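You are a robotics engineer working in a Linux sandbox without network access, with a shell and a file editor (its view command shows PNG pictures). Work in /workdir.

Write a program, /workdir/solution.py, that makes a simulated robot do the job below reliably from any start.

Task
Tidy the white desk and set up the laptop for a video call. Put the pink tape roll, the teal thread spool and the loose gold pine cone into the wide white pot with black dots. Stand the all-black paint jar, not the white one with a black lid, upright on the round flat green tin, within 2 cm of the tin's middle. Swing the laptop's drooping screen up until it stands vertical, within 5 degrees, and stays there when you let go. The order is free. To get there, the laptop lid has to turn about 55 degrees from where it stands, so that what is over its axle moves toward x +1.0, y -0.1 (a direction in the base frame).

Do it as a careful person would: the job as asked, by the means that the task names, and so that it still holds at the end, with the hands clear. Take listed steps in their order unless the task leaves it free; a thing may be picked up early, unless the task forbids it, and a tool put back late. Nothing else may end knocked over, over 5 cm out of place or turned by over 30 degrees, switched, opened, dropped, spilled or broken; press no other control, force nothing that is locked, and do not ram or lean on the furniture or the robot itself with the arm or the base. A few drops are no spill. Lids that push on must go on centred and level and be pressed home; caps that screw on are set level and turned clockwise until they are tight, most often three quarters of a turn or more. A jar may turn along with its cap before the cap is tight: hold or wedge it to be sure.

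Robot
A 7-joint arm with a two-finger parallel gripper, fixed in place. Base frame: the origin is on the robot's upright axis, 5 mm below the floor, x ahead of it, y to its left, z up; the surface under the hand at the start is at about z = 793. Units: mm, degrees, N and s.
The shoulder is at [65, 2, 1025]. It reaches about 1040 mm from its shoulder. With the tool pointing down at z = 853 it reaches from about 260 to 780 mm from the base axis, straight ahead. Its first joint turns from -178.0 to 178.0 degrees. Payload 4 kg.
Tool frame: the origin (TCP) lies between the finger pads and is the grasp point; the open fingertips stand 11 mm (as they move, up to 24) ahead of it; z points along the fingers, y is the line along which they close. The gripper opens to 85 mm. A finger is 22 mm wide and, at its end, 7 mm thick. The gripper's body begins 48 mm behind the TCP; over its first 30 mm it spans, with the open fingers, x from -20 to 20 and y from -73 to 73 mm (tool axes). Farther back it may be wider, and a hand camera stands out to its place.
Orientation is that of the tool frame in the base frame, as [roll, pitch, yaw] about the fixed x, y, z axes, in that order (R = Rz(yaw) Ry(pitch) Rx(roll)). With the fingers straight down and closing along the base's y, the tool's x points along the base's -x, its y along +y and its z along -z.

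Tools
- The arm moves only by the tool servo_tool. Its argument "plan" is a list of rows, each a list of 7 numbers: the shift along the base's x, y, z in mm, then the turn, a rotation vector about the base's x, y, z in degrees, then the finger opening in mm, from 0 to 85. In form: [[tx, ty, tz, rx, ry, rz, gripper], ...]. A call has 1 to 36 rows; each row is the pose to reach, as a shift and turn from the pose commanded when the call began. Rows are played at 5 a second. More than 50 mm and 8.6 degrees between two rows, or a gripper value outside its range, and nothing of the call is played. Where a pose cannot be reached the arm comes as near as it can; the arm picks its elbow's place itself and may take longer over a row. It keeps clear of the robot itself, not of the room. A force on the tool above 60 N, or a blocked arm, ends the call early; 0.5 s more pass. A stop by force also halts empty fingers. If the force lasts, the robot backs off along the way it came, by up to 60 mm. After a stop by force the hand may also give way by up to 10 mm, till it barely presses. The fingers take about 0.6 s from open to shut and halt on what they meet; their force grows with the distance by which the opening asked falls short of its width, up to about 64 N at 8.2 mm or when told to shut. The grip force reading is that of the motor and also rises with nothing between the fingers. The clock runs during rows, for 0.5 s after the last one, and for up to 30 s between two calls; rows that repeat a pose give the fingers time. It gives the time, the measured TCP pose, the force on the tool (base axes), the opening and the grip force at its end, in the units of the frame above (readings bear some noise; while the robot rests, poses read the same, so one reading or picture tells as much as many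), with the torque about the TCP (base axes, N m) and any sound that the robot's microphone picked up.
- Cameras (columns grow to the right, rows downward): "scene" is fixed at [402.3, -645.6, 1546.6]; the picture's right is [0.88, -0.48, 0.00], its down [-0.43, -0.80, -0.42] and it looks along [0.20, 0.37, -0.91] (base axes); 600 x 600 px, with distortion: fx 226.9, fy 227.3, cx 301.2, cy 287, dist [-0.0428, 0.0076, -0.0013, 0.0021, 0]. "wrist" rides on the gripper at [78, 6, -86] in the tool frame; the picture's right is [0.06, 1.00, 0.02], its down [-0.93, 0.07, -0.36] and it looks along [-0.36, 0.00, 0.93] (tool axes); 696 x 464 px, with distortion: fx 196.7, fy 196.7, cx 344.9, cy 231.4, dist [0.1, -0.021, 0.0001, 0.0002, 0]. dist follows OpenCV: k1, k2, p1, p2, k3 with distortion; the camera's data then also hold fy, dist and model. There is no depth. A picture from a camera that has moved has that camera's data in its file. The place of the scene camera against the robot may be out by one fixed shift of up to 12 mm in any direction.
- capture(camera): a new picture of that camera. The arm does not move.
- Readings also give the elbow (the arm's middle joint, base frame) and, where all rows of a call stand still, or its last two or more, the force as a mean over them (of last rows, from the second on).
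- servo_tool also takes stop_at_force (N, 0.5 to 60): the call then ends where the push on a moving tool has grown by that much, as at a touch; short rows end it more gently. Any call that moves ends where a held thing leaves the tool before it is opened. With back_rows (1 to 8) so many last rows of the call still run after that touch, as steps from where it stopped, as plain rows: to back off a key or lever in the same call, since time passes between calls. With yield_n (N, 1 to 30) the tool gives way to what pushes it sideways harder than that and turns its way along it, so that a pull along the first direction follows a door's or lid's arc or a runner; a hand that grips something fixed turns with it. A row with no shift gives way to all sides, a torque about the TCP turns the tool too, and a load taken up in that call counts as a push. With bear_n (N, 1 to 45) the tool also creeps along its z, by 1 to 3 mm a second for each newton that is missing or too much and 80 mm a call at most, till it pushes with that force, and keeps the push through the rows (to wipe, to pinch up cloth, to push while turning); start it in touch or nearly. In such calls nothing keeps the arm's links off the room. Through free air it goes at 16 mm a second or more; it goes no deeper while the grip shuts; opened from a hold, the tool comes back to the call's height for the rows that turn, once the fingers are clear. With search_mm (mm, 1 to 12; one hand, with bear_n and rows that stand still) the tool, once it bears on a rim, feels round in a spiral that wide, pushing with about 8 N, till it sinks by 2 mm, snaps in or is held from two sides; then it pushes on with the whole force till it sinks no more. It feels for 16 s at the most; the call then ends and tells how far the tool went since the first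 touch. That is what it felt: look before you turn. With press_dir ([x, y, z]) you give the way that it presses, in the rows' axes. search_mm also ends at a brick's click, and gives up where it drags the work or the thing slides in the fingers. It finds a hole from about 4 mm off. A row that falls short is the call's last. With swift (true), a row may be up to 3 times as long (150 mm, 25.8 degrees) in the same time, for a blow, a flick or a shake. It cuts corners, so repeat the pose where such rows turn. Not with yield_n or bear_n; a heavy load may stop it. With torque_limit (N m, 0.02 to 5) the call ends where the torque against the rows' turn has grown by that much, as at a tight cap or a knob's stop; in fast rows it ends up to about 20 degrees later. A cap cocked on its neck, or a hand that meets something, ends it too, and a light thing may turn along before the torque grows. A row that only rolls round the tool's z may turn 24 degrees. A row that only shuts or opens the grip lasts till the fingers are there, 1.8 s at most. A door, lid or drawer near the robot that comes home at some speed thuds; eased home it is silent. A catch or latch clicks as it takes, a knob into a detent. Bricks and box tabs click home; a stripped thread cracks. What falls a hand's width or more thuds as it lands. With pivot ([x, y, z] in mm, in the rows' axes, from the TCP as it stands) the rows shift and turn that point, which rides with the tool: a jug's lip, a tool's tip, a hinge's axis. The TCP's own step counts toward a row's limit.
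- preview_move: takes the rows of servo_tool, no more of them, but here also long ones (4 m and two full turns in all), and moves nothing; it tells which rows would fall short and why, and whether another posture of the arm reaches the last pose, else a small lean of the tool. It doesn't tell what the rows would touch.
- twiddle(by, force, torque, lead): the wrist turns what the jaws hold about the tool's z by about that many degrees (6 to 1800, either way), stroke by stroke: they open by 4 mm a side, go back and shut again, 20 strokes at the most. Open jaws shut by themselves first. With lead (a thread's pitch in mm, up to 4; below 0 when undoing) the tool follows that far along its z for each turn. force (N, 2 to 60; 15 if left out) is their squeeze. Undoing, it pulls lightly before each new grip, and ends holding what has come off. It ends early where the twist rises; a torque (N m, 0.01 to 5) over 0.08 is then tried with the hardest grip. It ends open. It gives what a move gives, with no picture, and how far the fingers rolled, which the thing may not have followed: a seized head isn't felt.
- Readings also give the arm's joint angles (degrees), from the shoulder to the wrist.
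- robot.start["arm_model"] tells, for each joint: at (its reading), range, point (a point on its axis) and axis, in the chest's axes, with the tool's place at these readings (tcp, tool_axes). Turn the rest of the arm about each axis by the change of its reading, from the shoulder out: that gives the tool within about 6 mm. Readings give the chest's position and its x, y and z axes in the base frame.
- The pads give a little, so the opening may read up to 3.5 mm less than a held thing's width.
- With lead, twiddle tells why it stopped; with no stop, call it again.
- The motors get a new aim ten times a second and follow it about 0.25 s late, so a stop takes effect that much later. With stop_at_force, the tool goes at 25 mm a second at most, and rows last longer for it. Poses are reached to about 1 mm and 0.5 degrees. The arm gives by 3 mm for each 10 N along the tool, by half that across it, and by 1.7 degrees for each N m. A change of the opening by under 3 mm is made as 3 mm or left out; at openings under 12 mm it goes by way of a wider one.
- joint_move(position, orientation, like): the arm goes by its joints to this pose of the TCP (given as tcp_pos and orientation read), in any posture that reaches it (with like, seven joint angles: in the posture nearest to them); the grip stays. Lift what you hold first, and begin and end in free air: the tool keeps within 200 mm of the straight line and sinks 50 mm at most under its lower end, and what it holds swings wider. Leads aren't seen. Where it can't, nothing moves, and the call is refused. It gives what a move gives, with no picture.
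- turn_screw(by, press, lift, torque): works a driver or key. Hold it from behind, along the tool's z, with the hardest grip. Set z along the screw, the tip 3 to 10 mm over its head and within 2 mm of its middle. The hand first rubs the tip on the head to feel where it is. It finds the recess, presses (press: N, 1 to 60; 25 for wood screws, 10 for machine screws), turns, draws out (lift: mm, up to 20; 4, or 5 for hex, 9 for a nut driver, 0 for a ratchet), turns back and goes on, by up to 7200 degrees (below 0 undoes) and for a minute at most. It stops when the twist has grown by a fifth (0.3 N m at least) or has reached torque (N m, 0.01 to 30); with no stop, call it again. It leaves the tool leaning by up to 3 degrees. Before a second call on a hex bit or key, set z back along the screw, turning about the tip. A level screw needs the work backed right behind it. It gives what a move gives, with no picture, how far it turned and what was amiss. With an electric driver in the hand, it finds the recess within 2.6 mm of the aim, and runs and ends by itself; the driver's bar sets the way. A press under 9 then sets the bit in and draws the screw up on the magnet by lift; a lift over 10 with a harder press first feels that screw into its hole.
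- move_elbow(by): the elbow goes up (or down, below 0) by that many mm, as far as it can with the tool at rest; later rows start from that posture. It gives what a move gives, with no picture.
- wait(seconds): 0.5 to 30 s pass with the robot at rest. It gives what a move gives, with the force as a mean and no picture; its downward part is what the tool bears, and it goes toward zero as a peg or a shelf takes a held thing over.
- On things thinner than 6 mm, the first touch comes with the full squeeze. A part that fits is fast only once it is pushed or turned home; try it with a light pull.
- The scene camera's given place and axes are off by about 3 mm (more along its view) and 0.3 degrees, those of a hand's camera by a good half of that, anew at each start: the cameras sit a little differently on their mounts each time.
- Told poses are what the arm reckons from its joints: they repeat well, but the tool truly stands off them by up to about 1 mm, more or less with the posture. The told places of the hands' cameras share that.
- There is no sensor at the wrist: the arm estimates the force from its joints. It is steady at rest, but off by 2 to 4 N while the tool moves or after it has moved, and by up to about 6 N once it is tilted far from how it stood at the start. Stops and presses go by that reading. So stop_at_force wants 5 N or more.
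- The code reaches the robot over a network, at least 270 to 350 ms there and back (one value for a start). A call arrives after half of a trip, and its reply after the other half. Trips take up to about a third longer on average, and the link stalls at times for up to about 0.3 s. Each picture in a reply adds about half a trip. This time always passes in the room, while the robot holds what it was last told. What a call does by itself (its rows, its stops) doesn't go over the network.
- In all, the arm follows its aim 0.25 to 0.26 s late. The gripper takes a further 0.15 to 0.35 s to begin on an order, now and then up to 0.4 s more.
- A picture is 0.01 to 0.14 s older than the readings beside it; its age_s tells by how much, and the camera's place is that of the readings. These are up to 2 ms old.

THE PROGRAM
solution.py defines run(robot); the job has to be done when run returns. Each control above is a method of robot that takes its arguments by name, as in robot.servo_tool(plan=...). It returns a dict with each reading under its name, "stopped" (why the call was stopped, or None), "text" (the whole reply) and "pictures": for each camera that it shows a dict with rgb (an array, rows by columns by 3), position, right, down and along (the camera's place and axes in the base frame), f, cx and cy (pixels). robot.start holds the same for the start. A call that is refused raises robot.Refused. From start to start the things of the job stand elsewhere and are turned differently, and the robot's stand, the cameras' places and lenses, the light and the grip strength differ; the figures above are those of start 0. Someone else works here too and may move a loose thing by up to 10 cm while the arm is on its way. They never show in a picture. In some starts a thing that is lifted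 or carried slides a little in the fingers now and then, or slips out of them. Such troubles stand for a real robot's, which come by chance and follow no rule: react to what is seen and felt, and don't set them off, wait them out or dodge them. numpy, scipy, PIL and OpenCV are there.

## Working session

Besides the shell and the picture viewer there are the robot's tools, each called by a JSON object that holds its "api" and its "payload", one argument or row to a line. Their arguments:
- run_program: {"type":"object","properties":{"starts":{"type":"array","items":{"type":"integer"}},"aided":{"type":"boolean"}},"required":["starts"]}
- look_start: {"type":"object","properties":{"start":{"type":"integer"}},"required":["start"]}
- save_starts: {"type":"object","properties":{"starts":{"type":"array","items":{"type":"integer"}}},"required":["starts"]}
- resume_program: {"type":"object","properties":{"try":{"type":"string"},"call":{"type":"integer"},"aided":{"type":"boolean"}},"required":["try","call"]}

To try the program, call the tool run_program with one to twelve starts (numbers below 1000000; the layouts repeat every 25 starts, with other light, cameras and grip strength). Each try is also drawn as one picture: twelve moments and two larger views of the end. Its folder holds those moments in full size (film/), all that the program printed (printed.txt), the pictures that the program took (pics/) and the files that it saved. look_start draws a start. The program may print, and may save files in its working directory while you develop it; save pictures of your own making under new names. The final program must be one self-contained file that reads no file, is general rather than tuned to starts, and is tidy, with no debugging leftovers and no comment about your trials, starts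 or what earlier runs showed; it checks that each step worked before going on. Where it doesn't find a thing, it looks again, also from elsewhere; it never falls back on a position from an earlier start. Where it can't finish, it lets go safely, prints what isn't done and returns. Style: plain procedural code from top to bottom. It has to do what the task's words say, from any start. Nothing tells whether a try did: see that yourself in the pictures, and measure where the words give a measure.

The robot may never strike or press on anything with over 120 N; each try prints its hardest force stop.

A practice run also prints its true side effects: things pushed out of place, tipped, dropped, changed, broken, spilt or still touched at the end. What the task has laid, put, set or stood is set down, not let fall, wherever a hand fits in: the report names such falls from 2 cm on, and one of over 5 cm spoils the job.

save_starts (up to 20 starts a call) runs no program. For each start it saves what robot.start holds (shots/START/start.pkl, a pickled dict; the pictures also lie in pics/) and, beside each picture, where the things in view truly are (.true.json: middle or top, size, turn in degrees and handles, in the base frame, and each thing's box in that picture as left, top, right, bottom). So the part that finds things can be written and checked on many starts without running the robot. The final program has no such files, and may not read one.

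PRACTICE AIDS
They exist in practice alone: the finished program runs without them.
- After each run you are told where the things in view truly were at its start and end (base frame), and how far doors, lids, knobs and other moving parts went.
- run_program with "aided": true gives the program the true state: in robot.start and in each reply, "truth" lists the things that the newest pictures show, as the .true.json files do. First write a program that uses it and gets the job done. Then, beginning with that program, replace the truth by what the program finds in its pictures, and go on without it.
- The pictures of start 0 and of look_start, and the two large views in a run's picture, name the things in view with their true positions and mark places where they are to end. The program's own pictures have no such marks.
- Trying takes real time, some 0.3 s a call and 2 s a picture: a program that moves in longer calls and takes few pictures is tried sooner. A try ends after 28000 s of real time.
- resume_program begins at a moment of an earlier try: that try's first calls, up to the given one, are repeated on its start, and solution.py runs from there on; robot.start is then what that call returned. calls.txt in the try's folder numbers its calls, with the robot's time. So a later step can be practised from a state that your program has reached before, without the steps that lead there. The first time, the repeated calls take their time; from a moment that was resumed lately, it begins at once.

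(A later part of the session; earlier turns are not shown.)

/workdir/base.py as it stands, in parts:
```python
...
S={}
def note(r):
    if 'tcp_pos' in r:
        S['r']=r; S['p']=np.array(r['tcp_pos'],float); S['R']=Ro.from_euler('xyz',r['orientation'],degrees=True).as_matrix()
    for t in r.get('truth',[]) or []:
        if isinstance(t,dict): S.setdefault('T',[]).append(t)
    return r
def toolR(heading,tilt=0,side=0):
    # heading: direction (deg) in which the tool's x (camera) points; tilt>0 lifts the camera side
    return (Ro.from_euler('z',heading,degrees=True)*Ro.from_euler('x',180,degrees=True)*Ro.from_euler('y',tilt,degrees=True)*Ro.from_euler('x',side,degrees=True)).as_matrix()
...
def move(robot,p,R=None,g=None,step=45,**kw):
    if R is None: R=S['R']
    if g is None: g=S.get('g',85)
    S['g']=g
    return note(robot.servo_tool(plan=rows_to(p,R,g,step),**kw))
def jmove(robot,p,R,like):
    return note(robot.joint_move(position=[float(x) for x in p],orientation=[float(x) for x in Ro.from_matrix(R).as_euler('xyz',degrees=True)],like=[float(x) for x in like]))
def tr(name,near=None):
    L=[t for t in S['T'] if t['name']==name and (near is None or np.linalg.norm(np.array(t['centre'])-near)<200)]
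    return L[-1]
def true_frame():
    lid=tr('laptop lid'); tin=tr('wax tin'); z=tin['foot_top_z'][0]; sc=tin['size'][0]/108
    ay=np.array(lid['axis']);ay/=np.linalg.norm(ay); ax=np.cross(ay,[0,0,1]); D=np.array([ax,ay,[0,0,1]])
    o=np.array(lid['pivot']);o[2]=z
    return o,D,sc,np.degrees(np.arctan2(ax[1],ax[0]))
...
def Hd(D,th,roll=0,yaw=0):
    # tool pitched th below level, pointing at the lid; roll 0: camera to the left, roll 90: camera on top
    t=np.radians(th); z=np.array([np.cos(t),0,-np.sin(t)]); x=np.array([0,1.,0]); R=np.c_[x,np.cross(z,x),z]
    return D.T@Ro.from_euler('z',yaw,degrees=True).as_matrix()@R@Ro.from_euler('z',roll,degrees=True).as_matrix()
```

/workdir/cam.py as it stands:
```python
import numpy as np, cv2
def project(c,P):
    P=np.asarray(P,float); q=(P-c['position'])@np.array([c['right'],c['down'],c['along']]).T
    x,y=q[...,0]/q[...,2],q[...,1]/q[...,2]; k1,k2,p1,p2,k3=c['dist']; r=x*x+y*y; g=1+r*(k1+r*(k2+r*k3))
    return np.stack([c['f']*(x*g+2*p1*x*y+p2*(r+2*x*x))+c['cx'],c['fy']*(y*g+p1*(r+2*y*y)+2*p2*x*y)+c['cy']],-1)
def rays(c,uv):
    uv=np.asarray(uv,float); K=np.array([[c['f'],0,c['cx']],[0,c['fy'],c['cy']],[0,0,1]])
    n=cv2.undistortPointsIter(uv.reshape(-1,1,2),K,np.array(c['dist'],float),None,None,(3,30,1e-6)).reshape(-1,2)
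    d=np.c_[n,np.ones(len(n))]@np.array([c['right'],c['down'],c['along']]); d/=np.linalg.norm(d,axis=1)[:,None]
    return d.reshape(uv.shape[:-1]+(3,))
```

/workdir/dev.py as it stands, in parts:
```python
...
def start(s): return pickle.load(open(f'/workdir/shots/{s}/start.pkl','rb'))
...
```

{"api": "run_program", "payload": {
  "starts": [25,10],
  "aided": true
}}

```text
start 25: the program ran to its end; ended at 67 s after 31 calls; force stops 0; side effects: laptop lid is still touched; picture: runs/013_start25/film.png
truly, at the start (base frame, mm): paper tape roll middle [416.0, 48.0, 801.0], turned 151.0 degrees; polka dot pot middle [432.0, -683.0, 858.0], turned 84.0 degrees; thread spool middle [372.0, 181.0, 822.0], turned 11.0 degrees; pine cone middle [494.0, 121.0, 826.0], turned 2.0 degrees; chalk paint pot middle [444.0, 203.0, 832.0], turned 153.0 degrees; wax tin middle [546.0, 240.0, 817.0], turned -107.0 degrees; laptop lid middle [636.0, -223.0, 974.0], turned to 35.0 degrees (shut 0.0, open 125.0); chalk paint pot middle [656.0, 146.0, 832.0], turned -91.0 degrees
truly, at the end (base frame, mm): paper tape roll middle [416.0, 48.0, 801.0], turned 151.0 degrees; polka dot pot middle [432.0, -683.0, 858.0], turned 84.0 degrees; thread spool middle [372.0, 181.0, 822.0], turned 11.0 degrees; pine cone middle [494.0, 121.0, 826.0], turned 2.0 degrees; chalk paint pot middle [444.0, 203.0, 832.0], turned 153.0 degrees; wax tin middle [546.0, 240.0, 817.0], turned -107.0 degrees; laptop lid middle [709.0, -230.0, 1025.0], turned to 68.6 degrees (shut 0.0, open 125.0); laptop middle [618.0, -221.0, 879.0], turned -96.0 degrees; note slip middle [400.0, -228.0, 793.0], its own corners [[355.0, -165.0, 793.0], [362.0, -296.0, 793.0],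 [446.0, -291.0, 793.0], [439.0, -160.0, 793.0]], 100% lying open; note slip middle [403.0, -81.0, 793.0], its own corners [[362.0, -15.0, 793.0], [360.0, -146.0, 793.0], [444.0, -147.0, 793.0], [446.0, -16.0, 793.0]], 100% lying open; bead jar middle [801.0, 38.0, 865.0], turned -74.0 degrees; note slip middle [398.0, -375.0, 793.0], its own corners [[348.0, -315.0, 793.0], [364.0, -445.0, 793.0], [447.0, -435.0, 793.0], [431.0, -305.0, 793.0]], 100% lying open; chalk paint pot middle [656.0, 146.0, 832.0], turned -91.0 degrees; bead jar middle [515.0, -506.0, 844.0], turned -146.0 degrees; arm lamp middle [772.0, 117.0, 1069.0], turned -91.0 degrees; arm lamp switch middle [830.0, 174.0, 824.0], turned to -9.0 degrees (shut -9.0, open 9.0)
truly, parts that move: laptop lid turns from 0 (shut) to 125 (open) degrees: 35 at the start, 34.9 to 68.6 on the way, 68.6 at the end; laptop power key slides from 0 (shut) to 3 (open) mm: -0 at the start, -0 to -0 on the way, -0 at the end; arm lamp switch turns from -9 (shut) to 9 (open) degrees: -9 at the start, -9 to -9 on the way, -9 at the end
71 w 44.3 [-163.   60.    3.] sl [0. 0. 0.] F [-23.   3.  44.] T -2.20 [152 119  16   2] 
3 th 57.2 a 37.8 l 178 w 41.0 [-163.   60.    2.] sl [0. 0. 0.] F [-24.   3.  45.] T -2.37 [153 115  16  10] 
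4 th 60.3 a 39.7 l 184 w 40.2 [-162.   60.    2.] sl [0. 0. 0.] F [-24.   4.  46.] T -2.98 [153 111  16  16] 
5 th 62.7 a 41.4 l 189 w 40.3 [-162.   60.    1.] sl [ 4. -1.  0.] F [-14.   3.  45.] T -3.18 [154 108  16  21] 
6 th 67.0 a 44.3 l 198 w 39.1 [-162.   60.    1.] sl [ 4. -1.  0.] F [-18.   4.  41.] T -3.96 [154 103  17  28] 
off th 57.6 a 44.4 l 188 w 71.1 [-162.   60.    2.] sl [ 4. -1.  0.] F [ 3.  0. 36.] T 0.44 [146 113  24  12] 
rolled th 48.4 a 44.3 l 170 w 103.9 [-168.   54.    2.] sl [ 4. -1.  0.] F [ 2. -5. 21.] T -0.17 [140 123 -12  -6] 
bear th 47.6 a 44.2 l 168 w 105.8 [-168.   54.    2.] sl [ 4. -1.  0.] F [-6. -2. 45.] T 0.36 [140 124 -12  -8] 
0 th 50.7 a 44.2 l 174 w 96.2 [-168.   54.    2.] sl [ 4. -1.  0.] F [-6. -2. 45.] T 0.42 [145 121 -13  -1] 
1 th 54.6 a 44.2 l 181 w 84.5 [-167.   54.    1.] sl [ 4. -1.  0.] F [-5. -3. 43.] T 0.23 [153 117 -14   6] 
2 th 57.6 a 44.2 l 186 w 74.4 [-167.   54.    1.] sl [ 4. -1.  0.] F [-5. -4. 43.] T 0.31 [159 113 -13  12] 
3 th 57.9 a 44.2 l 186 w 73.5 [-167.   54.    1.] sl [ 4. -1.  0.] F [-13.  -2.  44.] T -2.00 [159 113 -13  13] 
4 th 60.2 a 45.5 l 191 w 73.2 [-168.   54.    1.] sl [ 5. -1.  0.] F [-14.  -2.  46.] T -2.59 [163 110 -11  17] 
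5 th 63.7 a 47.4 l 198 w 70.4 [-168.   54.    0.] sl [ 5. -1.  0.] F [-16.   0.  44.] T -2.89 [167 106  -8  23] 
6 th 66.7 a 49.1 l 204 w 68.0 [-167.   54.   -0.] sl [ 5. -1.  0.] F [-15.  -0.  44.] T -2.93 [169 103  -6  28] 
7 th 70.2 a 51.2 l 213 w 65.1 [-167.   54.   -1.] sl [ 5. -1.  0.] F [-15.  -2.  43.] T -3.25 [171  99  -4  34] 
8 th 73.6 a 53.2 l 221 w 61.1 [-167.   54.   -1.] sl [ 5. -1.  0.] F [-16.  -3.  46.] T -3.23 [172  94  -2  40] 
9 th 77.2 a 55.3 l 229 w 57.0 [-167.   54.   -2.] sl [ 5. -1.  0.] F [-17.  -3.  44.] T -3.62 [173  90  -1  46] 
10 th 80.7 a 57.3 l 236 w 51.8 [-166.   54.   -2.] sl [ 5. -1.  0.] F [-17.  -3.  45.] T -3.72 [173  85   1  52] 
11 th 84.0 a 59.3 l 244 w 47.1 [-166.   54.   -3.] sl [ 5. -1.  0.] F [-16.  -3.  45.] T -3.94 [173  81   2  57] 
12 th 87.6 a 61.5 l 252 w 41.2 [-166.   54.   -4.] sl [ 5. -1.  0.] F [-16.  -3.  44.] T -3.97 [173  76   3  63] 
13 th 94.9 a 68.6 l 272 w 37.1 [-164.   57.   -3.] sl [ 8. -1.  0.] F [-2. -1.  3.] T -0.26 [172  64   5  76]  the arm was blocked (hand on something outside); the

start 10: the program ran to its end; ended at 70 s after 33 calls; force stops 0; side effects: laptop is still touched; picture: runs/013_start10/film.png
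truly, at the start (base frame, mm): paper tape roll middle [437.0, 41.0, 700.0], turned -141.0 degrees; polka dot pot middle [398.0, -616.0, 751.0], turned -170.0 degrees; thread spool middle [531.0, 31.0, 719.0], turned 122.0 degrees; pine cone middle [464.0, 132.0, 723.0], turned -101.0 degrees; chalk paint pot middle [442.0, 225.0, 728.0], turned -36.0 degrees; wax tin middle [548.0, 180.0, 714.0], turned -103.0 degrees; laptop lid middle [626.0, -232.0, 852.0], turned to 35.0 degrees (shut 0.0, open 125.0); laptop power key middle [479.0, -370.0, 777.0], slid to -0.0 (shut 0.0, open 3.0); paper tape roll middle [223.0, -437.0, 746.0], turned -96.0 degrees; note slip middle [404.0, -345.0, 693.0], its own corners [[365.0, -288.0, 693.0], [368.0, -405.0, 694.0], [442.0, -403.0, 693.0], [439.0, -286.0, 693.0]], 100% lying open; note slip middle [418.0, -216.0, 693.0], its own corners [[383.0, -156.0, 693.0], [379.0, -272.0, 693.0], [453.0, -276.0, 693.0], [458.0, -159.0, 694.0]], 100% lying open; computer mouse middle [387.0, -475.0, 708.0], turned -76.0 degrees; bead jar middle [500.0, -481.0, 738.0], turned -82.0 degrees; laptop middle [604.0, -228.0, 768.0], turned -100.0 degrees; clear tub middle [80.0, -417.0, 765.0], turned -129.0 degrees; laptop riser middle [602.0, -227.0, 726.0], turned -100.0 degrees
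truly, at the end (base frame, mm): paper tape roll middle [437.0, 41.0, 700.0], turned -141.0 degrees; polka dot pot middle [398.0, -616.0, 751.0], turned -170.0 degrees; thread spool middle [531.0, 31.0, 719.0], turned 122.0 degrees; pine cone middle [464.0, 132.0, 723.0], turned -101.0 degrees; chalk paint pot middle [442.0, 225.0, 728.0], turned -36.0 degrees; wax tin middle [548.0, 180.0, 714.0], turned -103.0 degrees; laptop lid middle [723.0, -250.0, 906.0], turned to 86.8 degrees (shut 0.0, open 125.0); laptop middle [606.0, -228.0, 768.0], turned -101.0 degrees; laptop riser middle [603.0, -227.0, 726.0], turned -100.0 degrees; note slip middle [418.0, -216.0, 693.0], its own corners [[383.0, -156.0, 693.0], [379.0, -272.0, 693.0], [453.0, -276.0, 693.0], [458.0, -159.0, 694.0]], 100% lying open; note slip middle [433.0, -87.0, 693.0], its own corners [[402.0, -25.0, 693.0], [389.0, -140.0, 693.0], [463.0, -149.0, 693.0], [476.0, -33.0, 693.0]], 100% lying open; bead jar middle [787.0, -20.0, 757.0], turned -37.0 degrees; note slip middle [404.0, -345.0, 693.0], its own corners [[365.0, -288.0, 693.0], [368.0, -405.0, 694.0], [442.0, -403.0, 693.0], [439.0, -286.0, 693.0]], 100% lying open; chalk paint pot middle [676.0, 92.0, 728.0], turned -96.0 degrees; bead jar middle [500.0, -481.0, 738.0], turned -82.0 degrees; arm lamp plug middle [937.0, -68.0, 814.0], turned -96.0 degrees
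truly, parts that move: laptop lid turns from 0 (shut) to 125 (open) degrees: 35 at the start, 35 to 86.8 on the way, 86.8 at the end; laptop power key slides from 0 (shut) to 3 (open) mm: -0 at the start, -0 to -0 on the way, -0 at the end
7 [-145.   53.    1.] sl [1. 0. 0.] F [-17.   1.  45.] T -0.00 [ -8 115   6  -2] 
4 th 64.6 a 44.9 l 176 w 45.2 [-144.   53.    0.] sl [1. 0. 0.] F [-16.   1.  44.] T -0.30 [ -7 110   5   5] 
5 th 68.4 a 46.7 l 182 w 40.8 [-144.   53.   -1.] sl [1. 0. 0.] F [-16.   0.  44.] T -0.39 [ -7 106   5  13] 
6 th 71.7 a 49.4 l 190 w 40.8 [-144.   53.   -1.] sl [1. 0. 0.] F [-18.   0.  46.] T -0.89 [ -6 102   5  19] 
7 th 76.1 a 52.7 l 199 w 39.4 [-143.   53.   -2.] sl [1. 0. 0.] F [-15.   1.  43.] T -1.09 [-6 97  5 27] 
off th 62.1 a 52.7 l 181 w 85.9 [-144.   53.    0.] sl [1. 0. 0.] F [ 2. -1. 25.] T 0.56 [ -8 113   7   0] 
rolled th 57.9 a 52.7 l 172 w 103.5 [-149.   52.    0.] sl [1. 0. 0.] F [ 4. -4.  8.] T 0.39 [-22 118 -33 -10] 
bear th 57.1 a 52.6 l 170 w 105.4 [-149.   52.    0.] sl [1. 0. 0.] F [-10.  -1.  44.] T 0.70 [-23 118 -32 -12] 
0 th 60.4 a 52.6 l 177 w 95.2 [-149.   51.   -0.] sl [1. 0. 0.] F [-12.   0.  45.] T 0.49 [-15 115 -35  -4] 
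1 th 64.1 a 52.5 l 183 w 83.0 [-148.   51.   -1.] sl [1. 0. 0.] F [-11.  -2.  43.] T 0.44 [ -4 112 -36   5] 
2 th 67.1 a 52.7 l 188 w 74.3 [-148.   51.   -1.] sl [1. 0. 0.] F [-13.  -0.  45.] T 0.11 [  4 109 -36  12] 
3 th 69.5 a 54.2 l 193 w 72.6 [-148.   51.   -2.] sl [1. 0. 0.] F [-16.  -1.  46.] T -0.59 [  8 106 -34  17] 
4 th 73.1 a 56.5 l 201 w 69.8 [-148.   51.   -2.] sl [1. 0. 0.] F [-15.  -1.  45.] T -0.80 [ 13 102 -31  24] 
5 th 76.6 a 58.8 l 209 w 66.7 [-147.   51.   -3.] sl [1. 0. 0.] F [-15.  -1.  45.] T -0.81 [ 17  98 -29  31] 
6 th 80.6 a 61.4 l 217 w 63.0 [-147.   51.   -3.] sl [1. 0. 0.] F [-14.  -1.  43.] T -1.00 [ 20  93 -26  38] 
7 th 83.9 a 63.6 l 225 w 60.0 [-148.   51.   -4.] sl [2. 0. 0.] F [-14.  -2.  44.] T -1.02 [ 21  88 -25  44] 
8 th 87.6 a 66.2 l 233 w 55.6 [-148.   51.   -4.] sl [2. 0. 0.] F [-13.  -2.  44.] T -0.99 [ 22  84 -23  50] 
9 th 90.9 a 68.5 l 240 w 51.4 [-148.   51.   -5.] sl [2. 0. 0.] F [-13.  -2.  44.] T -1.24 [ 23  79 -22  56] 
10 th 93.5 a 70.5 l 246 w 48.8 [-148.   51.   -4.] sl [2. 0. 0.] F [-15.  -2.  46.] T -1.65 [ 23  75 -21  61] 
11 th 97.3 a 73.5 l 253 w 43.8 [-148.   51.   -4.] sl [2. 0. 0.] F [-15.  -2.  44.] T -1.81 [ 23  69 -20  68] 
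12 th 100.7 a 76.2 l 260 w 39.7 [-147.   51.   -3.] sl [2. 0. 0.] F [-15.  -2.  44.] T -1.89 [ 23  63 -20  74] 
13 th 106.5 a 82.8 l 275 w 38.8 [-147.   51.   -2.] sl [2. 0. 0.] F [-8. -2. 47.] T -0.69 [ 23  53 -18  84] 
14 th 109.6 a 86.8 l 284 w 40.1 [-147.   51.   -2.] sl [2. 0. 0.] F [-8. -4. 47.] T -0.65 [ 23  46 -18  90]
```

```bash
cd /workdir && head -8 runs/013_start25/printed.txt && head -8 runs/013_start10/printed.txt && cut -c1-260 runs/013_start25/calls.txt | head -8; cut -c1-300 runs/013_start25/calls.txt | tail -4
```

```text
pre th 64.9 a 35.0 l 32 w 111.1 [-320.   60.   87.] sl [0. 0. 0.] F [ 1. -1. -1.] T 0.09 [ 81 122  20  37] 
in th 47.2 a 35.0 l 159 w 54.7 [-165.   60.    9.] sl [0. 0. 0.] F [-2. -1. -2.] T -0.37 [150 125  18  -9] 
bear th 45.3 a 35.0 l 161 w 63.2 [-165.   60.    4.] sl [0. 0. 0.] F [-17.   4.  45.] T 0.72 [154 127  18 -14] 
0 th 49.6 a 34.9 l 166 w 50.3 [-164.   60.    4.] sl [0. 0. 0.] F [-17.   3.  43.] T 0.42 [153 123  17  -5] 
1 th 50.6 a 34.9 l 167 w 47.3 [-164.   60.    4.] sl [0. 0. 0.] F [-21.   3.  43.] T -1.15 [152 122  17  -3] 
2 th 53.2 a 35.9 l 171 w 44.3 [-163.   60.    3.] sl [0. 0. 0.] F [-23.   3.  44.] T -2.20 [152 119  16   2] 
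3 th 57.2 a 37.8 l 178 w 41.0 [-163.   60.    2.] sl [0. 0. 0.] F [-24.   3.  45.] T -2.37 [153 115  16  10] 
4 th 60.3 a 39.7 l 184 w 40.2 [-162.   60.    2.] sl [0. 0. 0.] F [-24.   4.  46.] T -2.98 [153 111  16  16] 
pre th 64.9 a 35.0 l 19 w 95.1 [-285.   53.   87.] sl [0. 0. 0.] F [ 1. -0.  0.] T 0.10 [-23 130   5   9] 
in th 46.2 a 35.6 l 139 w 55.9 [-149.   53.    8.] sl [0. 0. 0.] F [-4. -3. -0.] T -0.58 [ -9 129   7 -34] 
bear th 45.5 a 35.6 l 144 w 58.3 [-146.   53.    3.] sl [0. 0. 0.] F [-16.  -0.  45.] T 0.75 [ -9 129   7 -36] 
0 th 48.1 a 36.4 l 148 w 55.2 [-146.   53.    3.] sl [0. 0. 0.] F [-19.  -1.  44.] T -0.14 [ -8 126   7 -30] 
1 th 52.0 a 38.4 l 154 w 53.5 [-145.   53.    2.] sl [0. 0. 0.] F [-17.  -1.  45.] T -0.14 [ -8 123   6 -21] 
2 th 56.3 a 40.6 l 162 w 50.9 [-144.   53.    1.] sl [0. 0. 0.] F [-17.  -0.  45.] T -0.12 [ -8 119   6 -12] 
3 th 60.7 a 42.9 l 169 w 48.7 [-145.   53.    1.] sl [1. 0. 0.] F [-17.   1.  45.] T -0.00 [ -8 115   6  -2] 
4 th 64.6 a 44.9 l 176 w 45.2 [-144.   53.    0.] sl [1. 0. 0.] F [-16.   1.  44.] T -0.30 [ -7 110   5   5] 
1 6.4 s joint_move
2 13.3 s joint_move
3 15.4 s servo_tool
4 18.9 s servo_tool
5 21.4 s servo_tool
6 23.1 s servo_tool
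7 24.8 s servo_tool
8 26.9 s servo_tool
28 63.1 s servo_tool
29 65.3 s servo_tool
30 65.7 s capture
31 66.3 s capture
```

View /workdir/runs/013_start25/film.png

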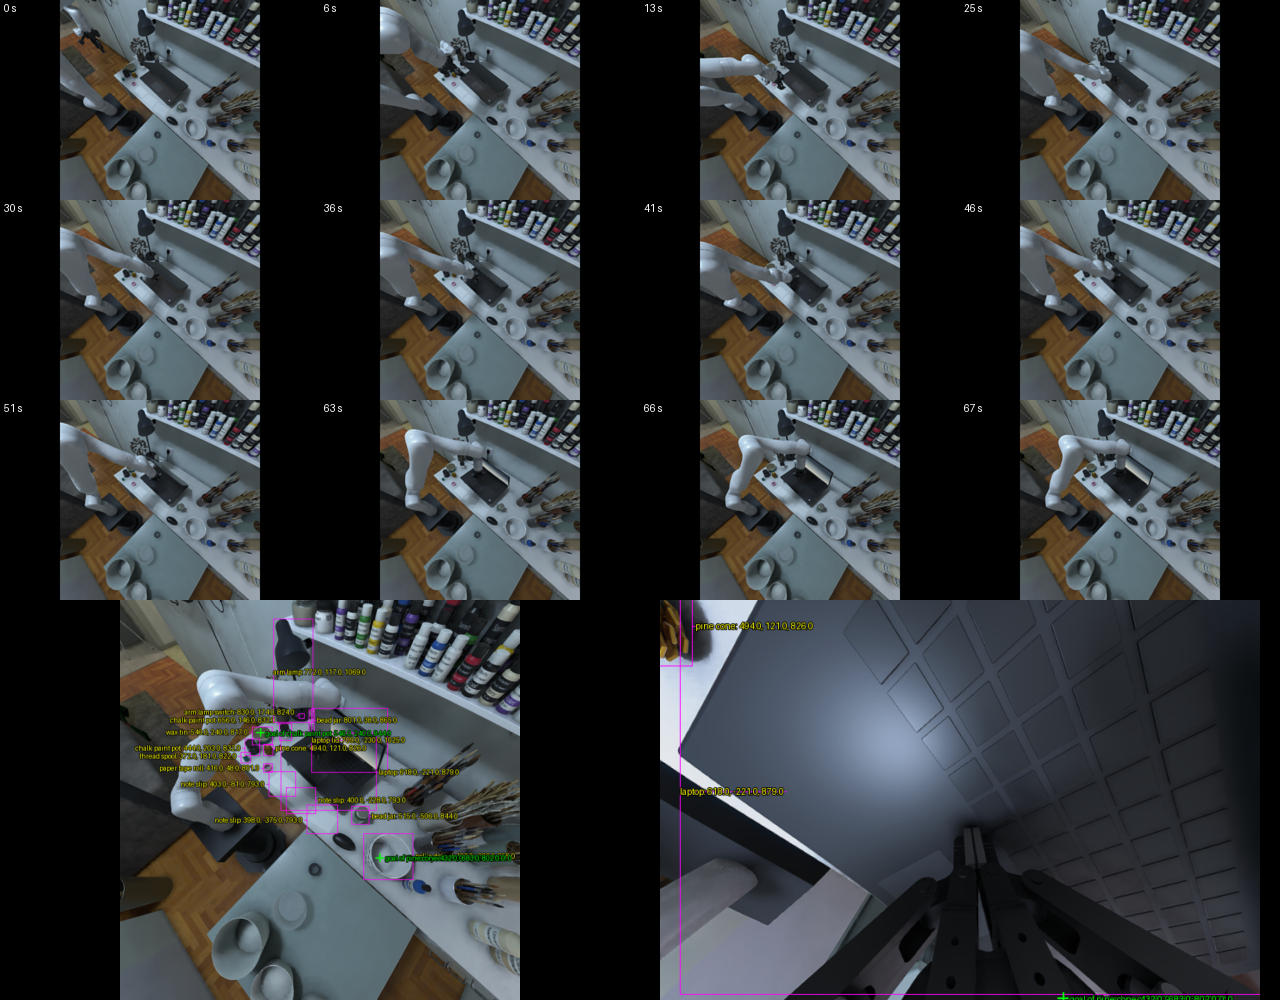

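```bash
cd /workdir && cat base.py > solution.py && cat >> solution.py <<'EOF'
def run(robot):
    r=note(robot.start)
    o,D,sc,yaw=true_frame(); piv0=piv=np.array(tr('laptop lid')['pivot']); L=284*sc
    y0=70*sc
    pt=np.array([0,0,24.])
    def at(rb,h,R,y=y0,pt=pt): return np.array(tr('laptop lid')['pivot'])+np.array([-rb,y,-3+h])@D-R@pt
    def st(n,show=True):
        t=tr('laptop lid'); z=D@S['R'][:,2]; tip=D@(S['p']+S['R']@pt-t['pivot']); th=np.arctan2(-z[2],z[0]); a=np.radians(t['now'])
        e=np.array([L*np.cos(a)+tip[0],L*np.sin(a)-tip[2]]); l=e@[np.cos(th),np.sin(th)]; w=e@[-np.sin(th),np.cos(th)]
        F=D@S['r']['ft_force']; T=D@(S['r']['torque']+np.cross(-S['R']@pt/1000,S['r']['ft_force']))
        if show or S['r']['stopped']: print(n,'th %.1f a %.1f l %.0f w %.1f'%(np.degrees(th),t['now'],l,w),tip.round().astype(int),(D@(t['pivot']-piv0)).round().astype(int),F.round().astype(int),'T %.1f'%(T[1]),np.round(S['r']['joint angles']).astype(int)[1:6],(S['r']['stopped'] or '')[17:45])
        return t['now'],l
    rb=167*sc
    jmove(robot,np.array([420,-140,1180])@D,toolR(yaw,30),[-yaw+20,0,0,85,0,65,10])
    w=piv+np.array([-36,y0,304])@D
    pull=np.hypot(w[0],w[1])-60-np.sqrt(718**2-(w[2]-1025)**2); print('pull',pull)
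    a=np.radians(35); E=L*np.array([np.cos(a),np.sin(a)])
    if pull>0:
        R=Hd(D,35,0); g=lambda r:at(r*np.cos(a),r*np.sin(a)+3,R,0,np.zeros(3))
        jmove(robot,g(L+30),R,[-yaw+15,15,0,115,0,-15,90]); st('pre')
        move(robot,g(L-10),R,40,step=15); move(robot,S['p'],R,0); move(robot,S['p'],R,0); st('grip'); print(S['r']['finger_gap'])
        move(robot,S['p']-D[0]*pull,R,0,step=8); st('pulled')
        move(robot,S['p'],R,40); move(robot,g(L+40),R,40,step=15); st('let go')
    def key(l,th):
        t=np.radians(th); R=Hd(D,th,-40); q=E+np.array([np.sin(t),-np.cos(t)])*(75 if th>60 else 62)-l*np.array([np.cos(t),np.sin(t)]); return at(q[0],max(q[1],14),R),R,0
    p,R,_=key(60,88); jmove(robot,p,R,[-yaw+10,15,0,100,0,60,130]); st('pre')
    move(robot,*key(115,75),step=15); st('k')
    move(robot,*key(130,58),step=15); st('k')
    R=Hd(D,45,-40); move(robot,at(rb,14,R),R,0,step=8); st('in')
    kw=dict(bear_n=45,press_dir=[0,0,-1])
    def turn(step):
        rows=[[0,0,0,*map(float,D[1]*step/4*(i+1)),0] for i in range(4)]
        note(robot.servo_tool(plan=rows,pivot=[float(x) for x in S['R']@pt],**kw))
    def stroke(end,step,show):
      note(robot.servo_tool(plan=[[0,0,0,0,0,0,0]]*8,**kw)); nb=0
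      for k in range(30):
        turn(step)
        a,l=st(k,show); nb+=bool(S['r']['stopped'])
        if a>90 or l>end or nb>5 or (D@(tr('laptop lid')['pivot']-piv0))[0]>30: break
      st('end'); turn(-14); note(robot.servo_tool(plan=[[0,0,6.*i,0,0,0,0] for i in(1,2,3,4)])); st('off')
      return a
    a=stroke(186,4,False)
    R=Hd(D,a+7,30); move(robot,at(rb,12,R),R,0,step=3); st('rolled')
    a=stroke(232,3.5,False)
    R=Hd(D,a+20,-20); move(robot,at(rb,10,R),R,0,step=3); st('rolled')
    a=stroke(999,2.5,True)
    robot.capture(camera='scene'); robot.capture(camera='wrist')
EOF
```

```text
(no output)
```

{"api": "run_program", "payload": {
  "starts": [100,5],
  "aided": true
}}

```text
start 100: the program ran to its end; ended at 75 s after 35 calls; force stops 0; side effects: laptop was pushed out of place; laptop is still touched; picture: runs/014_start100/film.png
truly, at the start (base frame, mm): paper tape roll middle [416.0, 48.0, 801.0], turned 151.0 degrees; polka dot pot middle [432.0, -683.0, 858.0], turned 84.0 degrees; thread spool middle [372.0, 181.0, 822.0], turned 11.0 degrees; pine cone middle [494.0, 121.0, 826.0], turned 2.0 degrees; chalk paint pot middle [444.0, 203.0, 832.0], turned 153.0 degrees; wax tin middle [546.0, 240.0, 817.0], turned -107.0 degrees; laptop lid middle [636.0, -223.0, 974.0], turned to 35.0 degrees (shut 0.0, open 125.0); note slip middle [403.0, -81.0, 793.0], its own corners [[362.0, -15.0, 793.0], [360.0, -146.0, 793.0], [444.0, -147.0, 793.0], [446.0, -16.0, 793.0]], 100% lying open; laptop middle [610.0, -221.0, 879.0], turned -95.0 degrees; note slip middle [400.0, -228.0, 793.0], its own corners [[355.0, -165.0, 793.0], [362.0, -296.0, 793.0], [446.0, -291.0, 793.0], [439.0, -160.0, 793.0]], 100%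 lying open; laptop riser middle [608.0, -221.0, 831.0], turned -95.0 degrees; laptop power key middle [485.0, -395.0, 889.0], slid to -0.0 (shut 0.0, open 3.0)
truly, at the end (base frame, mm): polka dot pot middle [432.0, -683.0, 858.0], turned 84.0 degrees; thread spool middle [372.0, 181.0, 822.0], turned 11.0 degrees; pine cone middle [494.0, 121.0, 826.0], turned 2.0 degrees; chalk paint pot middle [444.0, 203.0, 832.0], turned 153.0 degrees; wax tin middle [546.0, 240.0, 817.0], turned -107.0 degrees; laptop lid middle [678.0, -273.0, 988.0], turned to 42.3 degrees (shut 0.0, open 125.0); laptop riser middle [608.0, -221.0, 831.0], turned -95.0 degrees; laptop middle [642.0, -266.0, 879.0], turned -100.0 degrees; note slip middle [400.0, -228.0, 793.0], its own corners [[355.0, -165.0, 793.0], [362.0, -296.0, 793.0], [446.0, -291.0, 793.0], [439.0, -160.0, 793.0]], 100% lying open; laptop power key middle [501.0, -428.0, 889.0], slid to -0.0 (shut 0.0, open 3.0); note slip middle [403.0, -81.0, 793.0], its own corners [[362.0, -15.0, 793.0], [360.0, -146.0, 793.0], [444.0, -147.0, 793.0], [446.0, -16.0, 793.0]], 100% lying open; note slip middle [398.0, -375.0, 793.0], its own corners [[348.0, -315.0, 793.0], [364.0, -445.0, 793.0], [447.0, -435.0, 793.0], [431.0, -305.0, 793.0]], 100% lying open; bead jar middle [801.0, 38.0, 865.0], turned -74.0 degrees; bead jar middle [515.0, -506.0, 844.0], turned -146.0 degrees; chalk paint pot middle [656.0, 146.0, 832.0], turned -91.0 degrees; arm lamp plug middle [967.0, -7.0, 929.0], turned -91.0 degrees
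truly, parts that move: laptop lid turns from 0 (shut) to 125 (open) degrees: 35 at the start, 34.9 to 42.6 on the way, 42.3 at the end; laptop power key slides from 0 (shut) to 3 (open) mm: -0 at the start, -0 to -0 on the way, -0 at the end
pull -17.18544948355668
pre th 87.9 a 35.0 l 63 w 75.2 [-305   70   97] [0 0 0] [2 1 2] T 0.5 [15 20 96 -6 68] 
k th 75.1 a 35.0 l 117 w 75.9 [-276   70   30] [0 0 0] [2 0 0] T 0.4 [ 15  17 112 -14  40] 
k th 58.2 a 35.0 l 133 w 63.3 [-216   70   16] [0 0 0] [2 0 1] T 0.4 [ 18  -8 121 -30  13] 
in th 44.6 a 35.0 l 153 w 61.6 [-167   70   12] [0 0 0] [ 1  0 -1] T 0.3 [ 30 -40 126 -18 -14] 
5 th 58.3 a 38.7 l 181 w 41.8 [-162   71    1] [ 9 -7  0] [1 0 1] T 0.5 [ 25  -5 111 -21  13]  the arm was blocked (hand o
end th 62.4 a 40.9 l 188 w 39.6 [-163   71    1] [ 18 -10   0] [-12   4  46] T -3.2 [ 27   2 105 -17  21] 
off th 56.3 a 40.9 l 181 w 60.3 [-164   71    2] [ 17 -11   0] [ 8  0 16] T 0.5 [ 26 -11 112 -13   9] 
rolled th 47.4 a 40.8 l 164 w 92.6 [-172   70    2] [ 17 -11   0] [ 4 -2  9] T 0.7 [ 33 -42 121 -40 -10] 
3 th 53.5 a 41.5 l 177 w 74.3 [-167   78    1] [ 21 -30   0] [-2  1  6] T -0.1 [ 27 -12 114 -45   7]  the arm was blocked (hand o
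6 th 56.4 a 42.6 l 184 w 68.0 [-164   84    1] [ 31 -52   0] [1 0 0] T 0.5 [ 28   4 109 -39  13]  the arm was blocked (hand o
end th 56.4 a 42.6 l 184 w 68.0 [-164   84    1] [ 31 -52   0] [1 0 0] T 0.5 [ 28   4 109 -39  13]  the arm was blocked (hand o
off th 43.2 a 42.5 l 163 w 106.5 [-164   84    3] [ 31 -53   0] [3 0 3] T 0.6 [ 36 -43 121 -32 -19] 
rolled th 63.0 a 42.5 l 184 w 47.3 [-168   70    6] [ 31 -53   0] [2 1 0] T 0.4 [ 30  -9 100 -10  26] 
0 th 63.6 a 42.4 l 191 w 47.8 [-168   70    0] [ 34 -54   0] [-10   5  45] T 0.9 [31 -9 98 -9 26] 
end th 63.6 a 42.4 l 191 w 47.8 [-168   70    0] [ 34 -54   0] [-10   5  45] T 0.9 [31 -9 98 -9 26] 
off th 50.4 a 42.3 l 173 w 88.9 [-168   71    1] [ 35 -55   0] [7 0 8] T 0.7 [ 32 -28 112 -11   2]

start 5: the program ran to its end; ended at 110 s after 57 calls; force stops 1, the hardest at 69 N; side effects: laptop was pushed out of place; laptop is still touched; picture: runs/014_start5/film.png
truly, at the start (base frame, mm): paper tape roll middle [620.0, 110.0, 814.0], turned 5.0 degrees; polka dot pot middle [587.0, -611.0, 873.0], turned 164.0 degrees; thread spool middle [440.0, 202.0, 836.0], turned 146.0 degrees; pine cone middle [519.0, 187.0, 841.0], turned 34.0 degrees; chalk paint pot middle [430.0, 281.0, 846.0], turned 97.0 degrees; wax tin middle [597.0, 316.0, 831.0], turned -69.0 degrees; laptop lid middle [733.0, -153.0, 992.0], turned to 35.0 degrees (shut 0.0, open 125.0); note slip middle [482.0, -28.0, 807.0], its own corners [[435.0, 36.0, 807.0], [444.0, -98.0, 807.0], [529.0, -92.0, 807.0], [520.0, 41.0, 807.0]], 100% lying open
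truly, at the end (base frame, mm): paper tape roll middle [620.0, 110.0, 814.0], turned 5.0 degrees; polka dot pot middle [587.0, -611.0, 873.0], turned 164.0 degrees; thread spool middle [440.0, 202.0, 836.0], turned 146.0 degrees; pine cone middle [519.0, 187.0, 841.0], turned 34.0 degrees; chalk paint pot middle [430.0, 281.0, 846.0], turned 97.0 degrees; wax tin middle [597.0, 316.0, 831.0], turned -69.0 degrees; laptop lid middle [796.0, -153.0, 1054.0], turned to 91.9 degrees (shut 0.0, open 125.0); laptop middle [646.0, -153.0, 895.0], turned -90.0 degrees; laptop riser middle [703.0, -153.0, 846.0], turned -90.0 degrees; note slip middle [482.0, -28.0, 807.0], its own corners [[435.0, 36.0, 807.0], [444.0, -98.0, 807.0], [529.0, -92.0, 807.0], [520.0, 41.0, 807.0]], 100% lying open; note slip middle [492.0, -178.0, 807.0], its own corners [[441.0, -117.0, 807.0], [459.0, -250.0, 807.0], [544.0, -238.0, 807.0], [525.0, -106.0, 807.0]], 100% lying open; note slip middle [502.0, -327.0, 807.0], its own corners [[447.0, -271.0, 807.0], [474.0, -401.0, 807.0], [558.0, -384.0, 807.0], [530.0, -253.0, 807.0]], 100% lying open; bead jar middle [877.0, 126.0, 877.0], turned -82.0 degrees; chalk paint pot middle [720.0, 224.0, 846.0], turned -86.0 degrees; bead jar middle [622.0, -464.0, 857.0], turned -104.0 degrees; arm lamp middle [839.0, 205.0, 1088.0], turned -86.0 degrees
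truly, parts that move: laptop lid turns from 0 (shut) to 125 (open) degrees: 35 at the start, 34.6 to 91.9 on the way, 91.9 at the end; laptop power key slides from 0 (shut) to 3 (open) mm: -0 at the start, -0 to -0 on the way, -0 at the end
-10] 
end th 64.2 a 41.7 l 194 w 40.7 [-168   70    0] [-64   1   0] [-20   2  44] T -1.2 [ 25   0 104 -12  27] 
off th 54.1 a 41.7 l 182 w 73.7 [-169   71    2] [-64   1   0] [ 1  2 14] T 0.7 [ 24 -16 115  -7   7] 
rolled th 48.8 a 41.6 l 172 w 91.9 [-172   72    2] [-64   1   0] [4 0 4] T 0.8 [ 26 -30 120 -38  -4] 
end th 80.2 a 56.4 l 239 w 51.4 [-170   73   -3] [-63   0   0] [-14   5  45] T -0.8 [ 34  22  84 -18  55] 
off th 69.2 a 56.3 l 223 w 95.4 [-171   73   -1] [-63   0   0] [ 2  2 13] T 0.2 [ 27  18  99 -22  37] 
rolled th 77.1 a 56.3 l 232 w 65.8 [-173   71    0] [-63   0   0] [ 2 -2  1] T 0.6 [30  8 89 -8 48] 
0 th 78.6 a 56.3 l 236 w 59.9 [-172   71   -3] [-63   0   0] [-13   1  44] T 0.7 [32  7 87 -8 51] 
1 th 81.2 a 56.2 l 239 w 48.5 [-172   71   -3] [-63   0   0] [-13   2  45] T 0.7 [34  8 83 -8 55] 
2 th 83.6 a 56.3 l 242 w 38.9 [-172   71   -4] [-63   0   0] [-14   2  43] T 0.4 [35  8 80 -7 59] 
3 th 86.0 a 58.7 l 249 w 39.3 [-172   71   -4] [-63   0   0] [-13   3  44] T 0.3 [37  8 76 -7 63] 
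4 th 88.7 a 61.3 l 257 w 38.7 [-172   71   -4] [-63   0   0] [-12   3  46] T 0.6 [39  8 73 -6 68] 
5 th 90.5 a 63.2 l 263 w 38.9 [-172   71   -4] [-63   0   0] [-15   4  47] T -0.1 [40  9 70 -6 71] 
6 th 92.7 a 65.6 l 270 w 39.2 [-172   71   -4] [-63   0   0] [-12   7  46] T 0.1 [42  9 66 -5 74] 
7 th 95.1 a 68.0 l 277 w 38.9 [-172   71   -4] [-61   0   0] [-10   3  42] T -0.3 [44  9 62 -5 79] 
8 th 97.7 a 71.2 l 285 w 40.5 [-172   71   -4] [-61   0   0] [-13   4  44] T -0.5 [47  9 58 -4 83] 
9 th 100.2 a 74.2 l 293 w 41.4 [-171   71   -3] [-61   0   0] [-9  2 52] T -0.4 [49  9 54 -4 88] 
10 th 102.2 a 76.8 l 300 w 42.3 [-171   71   -3] [-61   0   0] [-8  4 45] T -0.2 [51  9 50 -4 92] 
11 th 105.1 a 80.3 l 310 w 42.8 [-171   71   -3] [-61   0   0] [-8  4 48] T -0.4 [54  9 44 -4 97] 
12 th 107.6 a 83.4 l 318 w 43.5 [-171   71   -2] [-61   0   0] [-5  4 47] T 0.0 [ 57   9  38  -4 102] 
13 th 110.4 a 86.7 l 326 w 43.3 [-171   71   -2] [-61   0   0] [-4  3 47] T -0.1 [ 61  10  31  -4 108] 
14 th 112.5 a 89.3 l 333 w 43.2 [-171   71   -1] [-61   0   0] [-1  4 46] T -0.2 [ 64  10  24  -4 114] 
15 th 114.4 a 91.9 l 339 w 43.4 [-170   71   -2] [-61   0   0] [-3  0  0] T -0.2 [ 68   9  18  -3 119]  the force on the tool passe
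end th 114.4 a 91.9 l 339 w 43.4 [-170   71   -2] [-61   0   0] [-3  0  0] T -0.2 [ 68   9  18  -3 119]  the force on the tool passe
off th 114.2 a 91.9 l 338 w 44.4 [-169   71   -1] [-61   0   0] [-1  1  2] T 0.1 [ 67   9  18  -3 119]
```

```bash
cd /workdir && cat > kin.py <<'EOF'
import numpy as np
from scipy.spatial.transform import Rotation as Ro
def fk(m,q):
    R=np.eye(3);t=np.zeros(3);P=[];A=[]
    for i in range(7):
        a=np.array(m['axis'][i]);a/=np.linalg.norm(a);p=np.array(m['point'][i])
        P.append(R@p+t);A.append(R@a)
        Q=Ro.from_rotvec(a*(q[i]-m['at'][i]),degrees=True).as_matrix()
        t=t+R@(p-Q@p);R=R@Q
    return R@m['tcp']+t+[0,0,1025],R@np.array(m['tool_axes']).T,np.array(P)+[0,0,1025],np.array(A)
EOF
python3 -c "
from dev import *
from kin import *
np.set_printoptions(precision=3)
for s in (0,1,5):
    st=start(s);m=st['arm_model']
    print(st['chest position'],st['chest axes'])
    for q in ([0,0,0,0,0,0,0],[0,30,0,90,0,60,0],[20,30,0,90,0,30,40]):
        p,R,P,A=fk(m,q);print(q,p.round(1),R[:,0],R[:,2]); 
    print(fk(m,[0]*7)[2].round(1))
"; head -12 runs/014_start5/printed.txt
```

```text
[-0.2, -0.1, 1024.9] [[1.0, 0.0003, 0.0], [-0.0003, 1.0, 0.0], [0.0, 0.0, 1.0]]
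[0, 0, 0, 0, 0, 0, 0] [  60.1    1.3 2069.7] [-1.  0.  0.] [ 0. -0.  1.]
[0, 30, 0, 90, 0, 60, 0] [542.7   1.3 922.6] [ 1.  0. -0.] [-0.  0. -1.]
[20, 30, 0, 90, 0, 30, 40] [658.5 219.3 964.1] [0.403 0.831 0.383] [ 0.47   0.171 -0.866]
[[  60.     0.   896.6]
 [  60.    -5.4 1025. ]
 [  60.1  -11.7 1235.4]
 [  60.1   -5.4 1445.8]
 [  60.1    1.  1654.2]
 [  60.1    1.2 1760.2]
 [  60.2    1.3 1927.6]]
[-0.0, -0.1, 1025.0] [[1.0, 0.0, 0.0], [0.0, 1.0, 0.0], [0.0, 0.0, 1.0]]
[0, 0, 0, 0, 0, 0, 0] [  59.9    1.5 2069.6] [-1.  0. -0.] [-0.  0.  1.]
[0, 30, 0, 90, 0, 60, 0] [542.6   1.5 922.7] [1. 0. 0.] [ 0.  0. -1.]
[20, 30, 0, 90, 0, 30, 40] [658.4 219.4 964.1] [0.403 0.831 0.383] [ 0.47   0.171 -0.866]
[[  60.     0.   896.6]
 [  60.    -5.4 1025. ]
 [  59.9  -11.8 1235.4]
 [  59.9   -5.3 1445.7]
 [  59.9    1.  1654.2]
 [  59.9    1.2 1760.1]
 [  59.9    1.4 1927.5]]
[-0.1, 0.0, 1024.8] [[1.0, 0.0005, 0.0], [-0.0005, 1.0, 0.0], [0.0, 0.0, 1.0]]
[0, 0, 0, 0, 0, 0, 0] [  60.2    1.2 2069.6] [-1. -0.  0.] [0. 0. 1.]
[0, 30, 0, 90, 0, 60, 0] [542.5   1.3 922.6] [ 1.  0. -0.] [-0.  0. -1.]
[20, 30, 0, 90, 0, 30, 40] [658.5 219.2 964.1] [0.404 0.831 0.383] [ 0.47   0.171 -0.866]
[[  60.     0.   896.6]
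 [  60.    -5.4 1025. ]
 [  60.   -11.8 1235.4]
 [  60.    -5.4 1445.8]
 [  60.1    1.  1654.1]
 [  60.1    1.1 1760.1]
 [  60.2    1.3 1927.5]]
pull 67.12996141777512
pre th 34.9 a 35.0 l -6 w 0.3 [-242    0  169] [0 0 0] [4 1 3] T 0.8 [-47  76 118  87  36] 
grip th 35.1 a 34.9 l 34 w -1.0 [-209    1  147] [0 0 0] [3 1 4] T 0.8 [-48  84 115  94  35] 
8.5
pulled th 34.9 a 34.7 l 34 w -0.8 [-209   -1  146] [-65   1   0] [8 1 2] T 0.7 [-47  76 124  92  33] 
let go th 34.9 a 34.7 l -16 w -0.7 [-250    0  174] [-65   1   0] [4 2 3] T 0.7 [-47  65 126  81  36] 
pre th 87.9 a 34.7 l 61 w 73.8 [-309   71  101] [-65   1   0] [1 0 1] T 0.3 [15 12 91 -4 72] 
k th 75.3 a 34.7 l 117 w 74.3 [-280   71   32] [-65   1   0] [0 2 2] T 0.3 [ 14  10 108  -9  44] 
k th 58.0 a 34.7 l 132 w 62.7 [-221   71   20] [-65   1   0] [1 0 2] T 0.3 [ 16  -5 118 -21  16] 
in th 45.0 a 34.7 l 157 w 60.8 [-170   71   11] [-65   1   0] [2 2 2] T 0.8 [ 25 -32 123 -14 -10] 
end th 64.2 a 41.7 l 194 w 40.7 [-168   70    0] [-64   1   0] [-20   2  44] T -1.2 [ 25   0 104 -12  27] 
off th 54.1 a 41.7 l 182 w 73.7 [-169   71    2] [-64   1   0] [ 1  2 14] T 0.7 [ 24 -16 115  -7   7] 
```

```bash
cd /workdir && cat base.py > solution.py && cat >> solution.py <<'EOF'
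def run(robot):
    r=note(robot.start)
    o,D,sc,yaw=true_frame(); piv0=piv=np.array(tr('laptop lid')['pivot']); L=284*sc
    y0=70*sc
    pt=np.array([0,0,24.])
    T0=piv+np.array([-167*sc,y0,0])@D; az=np.degrees(np.arctan2(T0[1]-1,T0[0]-60)); U=np.array([np.cos(np.radians(az)),np.sin(np.radians(az)),0]); AX=np.cross([0,0,1],U)
    def H(th,roll): return Hd(D,th,roll,az-yaw)
    def at(rb,h,R,pt=pt):
        pv=np.array(tr('laptop lid')['pivot']); k=((pv-T0)@D[0]-rb)/(U@D[0]); return T0+U*k+[0,0,h-3]-R@pt
    def st(n,show=True):
        t=tr('laptop lid'); z=D@S['R'][:,2]; tip=D@(S['p']+S['R']@pt-t['pivot']); th=np.arctan2(-z[2],z[0]); a=np.radians(t['now'])
        e=np.array([L*np.cos(a)+tip[0],L*np.sin(a)-tip[2]]); l=e@[np.cos(th),np.sin(th)]; w=e@[-np.sin(th),np.cos(th)]
        F=D@S['r']['ft_force']; T=D@(S['r']['torque']+np.cross(-S['R']@pt/1000,S['r']['ft_force']))
        if show or S['r']['stopped']: print(n,'th %.1f a %.1f l %.0f w %.1f'%(np.degrees(th),t['now'],l,w),tip.round().astype(int),(D@(t['pivot']-piv0)).round().astype(int),F.round().astype(int),'T %.1f'%(T[1]),np.round(S['r']['joint angles']).astype(int)[1:6],(S['r']['stopped'] or '')[17:45])
        return t['now'],l
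    rb=165*sc
    jmove(robot,np.array([420,-140,1180])@D,toolR(yaw,30),[-yaw+20,0,0,85,0,65,10]); st('home')
    w=piv+np.array([-44,y0,304])@D
    pull=np.hypot(w[0]-60,w[1])-np.sqrt(712**2-(w[2]-1025)**2); print('pull',pull)
    a=np.radians(35); E=L*np.array([np.cos(a),np.sin(a)])
    if pull>0:
        R=H(35,0); g=lambda r:at(r*np.cos(a),r*np.sin(a)+3,R,np.zeros(3))
        move(robot,g(L+30),R,40,step=25); st('pre')
        move(robot,g(L-10),R,40,step=15); move(robot,S['p'],R,0); move(robot,S['p'],R,0); st('grip'); print(S['r']['finger_gap'])
        move(robot,S['p']-D[0]*pull,R,0,step=8); st('pulled')
        move(robot,S['p'],R,40); move(robot,S['p']-R[:,2]*45,R,40,step=15); st('let go')
    def key(l,th):
        t=np.radians(th); R=H(th,-40); q=E+np.array([np.sin(t),-np.cos(t)])*(75 if th>60 else 62)-l*np.array([np.cos(t),np.sin(t)]); return at(q[0],max(q[1],14),R),R,0
    move(robot,*key(0,88),step=25); st('pre'); note(robot.move_elbow(by=100)); st('elbow')
    move(robot,*key(115,75),step=15)
    move(robot,*key(130,58),step=15); st('k')
    R=H(45,-40); move(robot,at(rb,14,R),R,0,step=8); st('in')
    kw=dict(bear_n=45,press_dir=[0,0,-1])
    def turn(step,n=4):
        rows=[[0,0,0,*map(float,AX*step/n*(i+1)),0] for i in range(n)]
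        note(robot.servo_tool(plan=rows,pivot=[float(x) for x in S['R']@pt],**kw))
    def stroke(end,step,show):
      note(robot.servo_tool(plan=[[0,0,0,0,0,0,0]]*8,**kw)); nb=0
      for k in range(30):
        turn(step,6)
        a,l=st(k,show); nb+=bool(S['r']['stopped'])
        if a>86 or l>end or nb>5 or (D@(tr('laptop lid')['pivot']-piv0))[0]>30: break
      st('end'); turn(-12,6); note(robot.servo_tool(plan=[[0,0,8.*i,0,0,0,0] for i in(1,2,3,4)])); st('off')
      return a
    a=stroke(186,4,False)
    R=H(a+7,30); move(robot,at(rb,12,R),R,0,step=3); st('rolled')
    a=stroke(232,3.5,False)
    R=H(a+20,-20); move(robot,at(rb,10,R),R,0,step=3); st('rolled')
    a=stroke(999,3,True)
EOF
```

```text
(no output)
```

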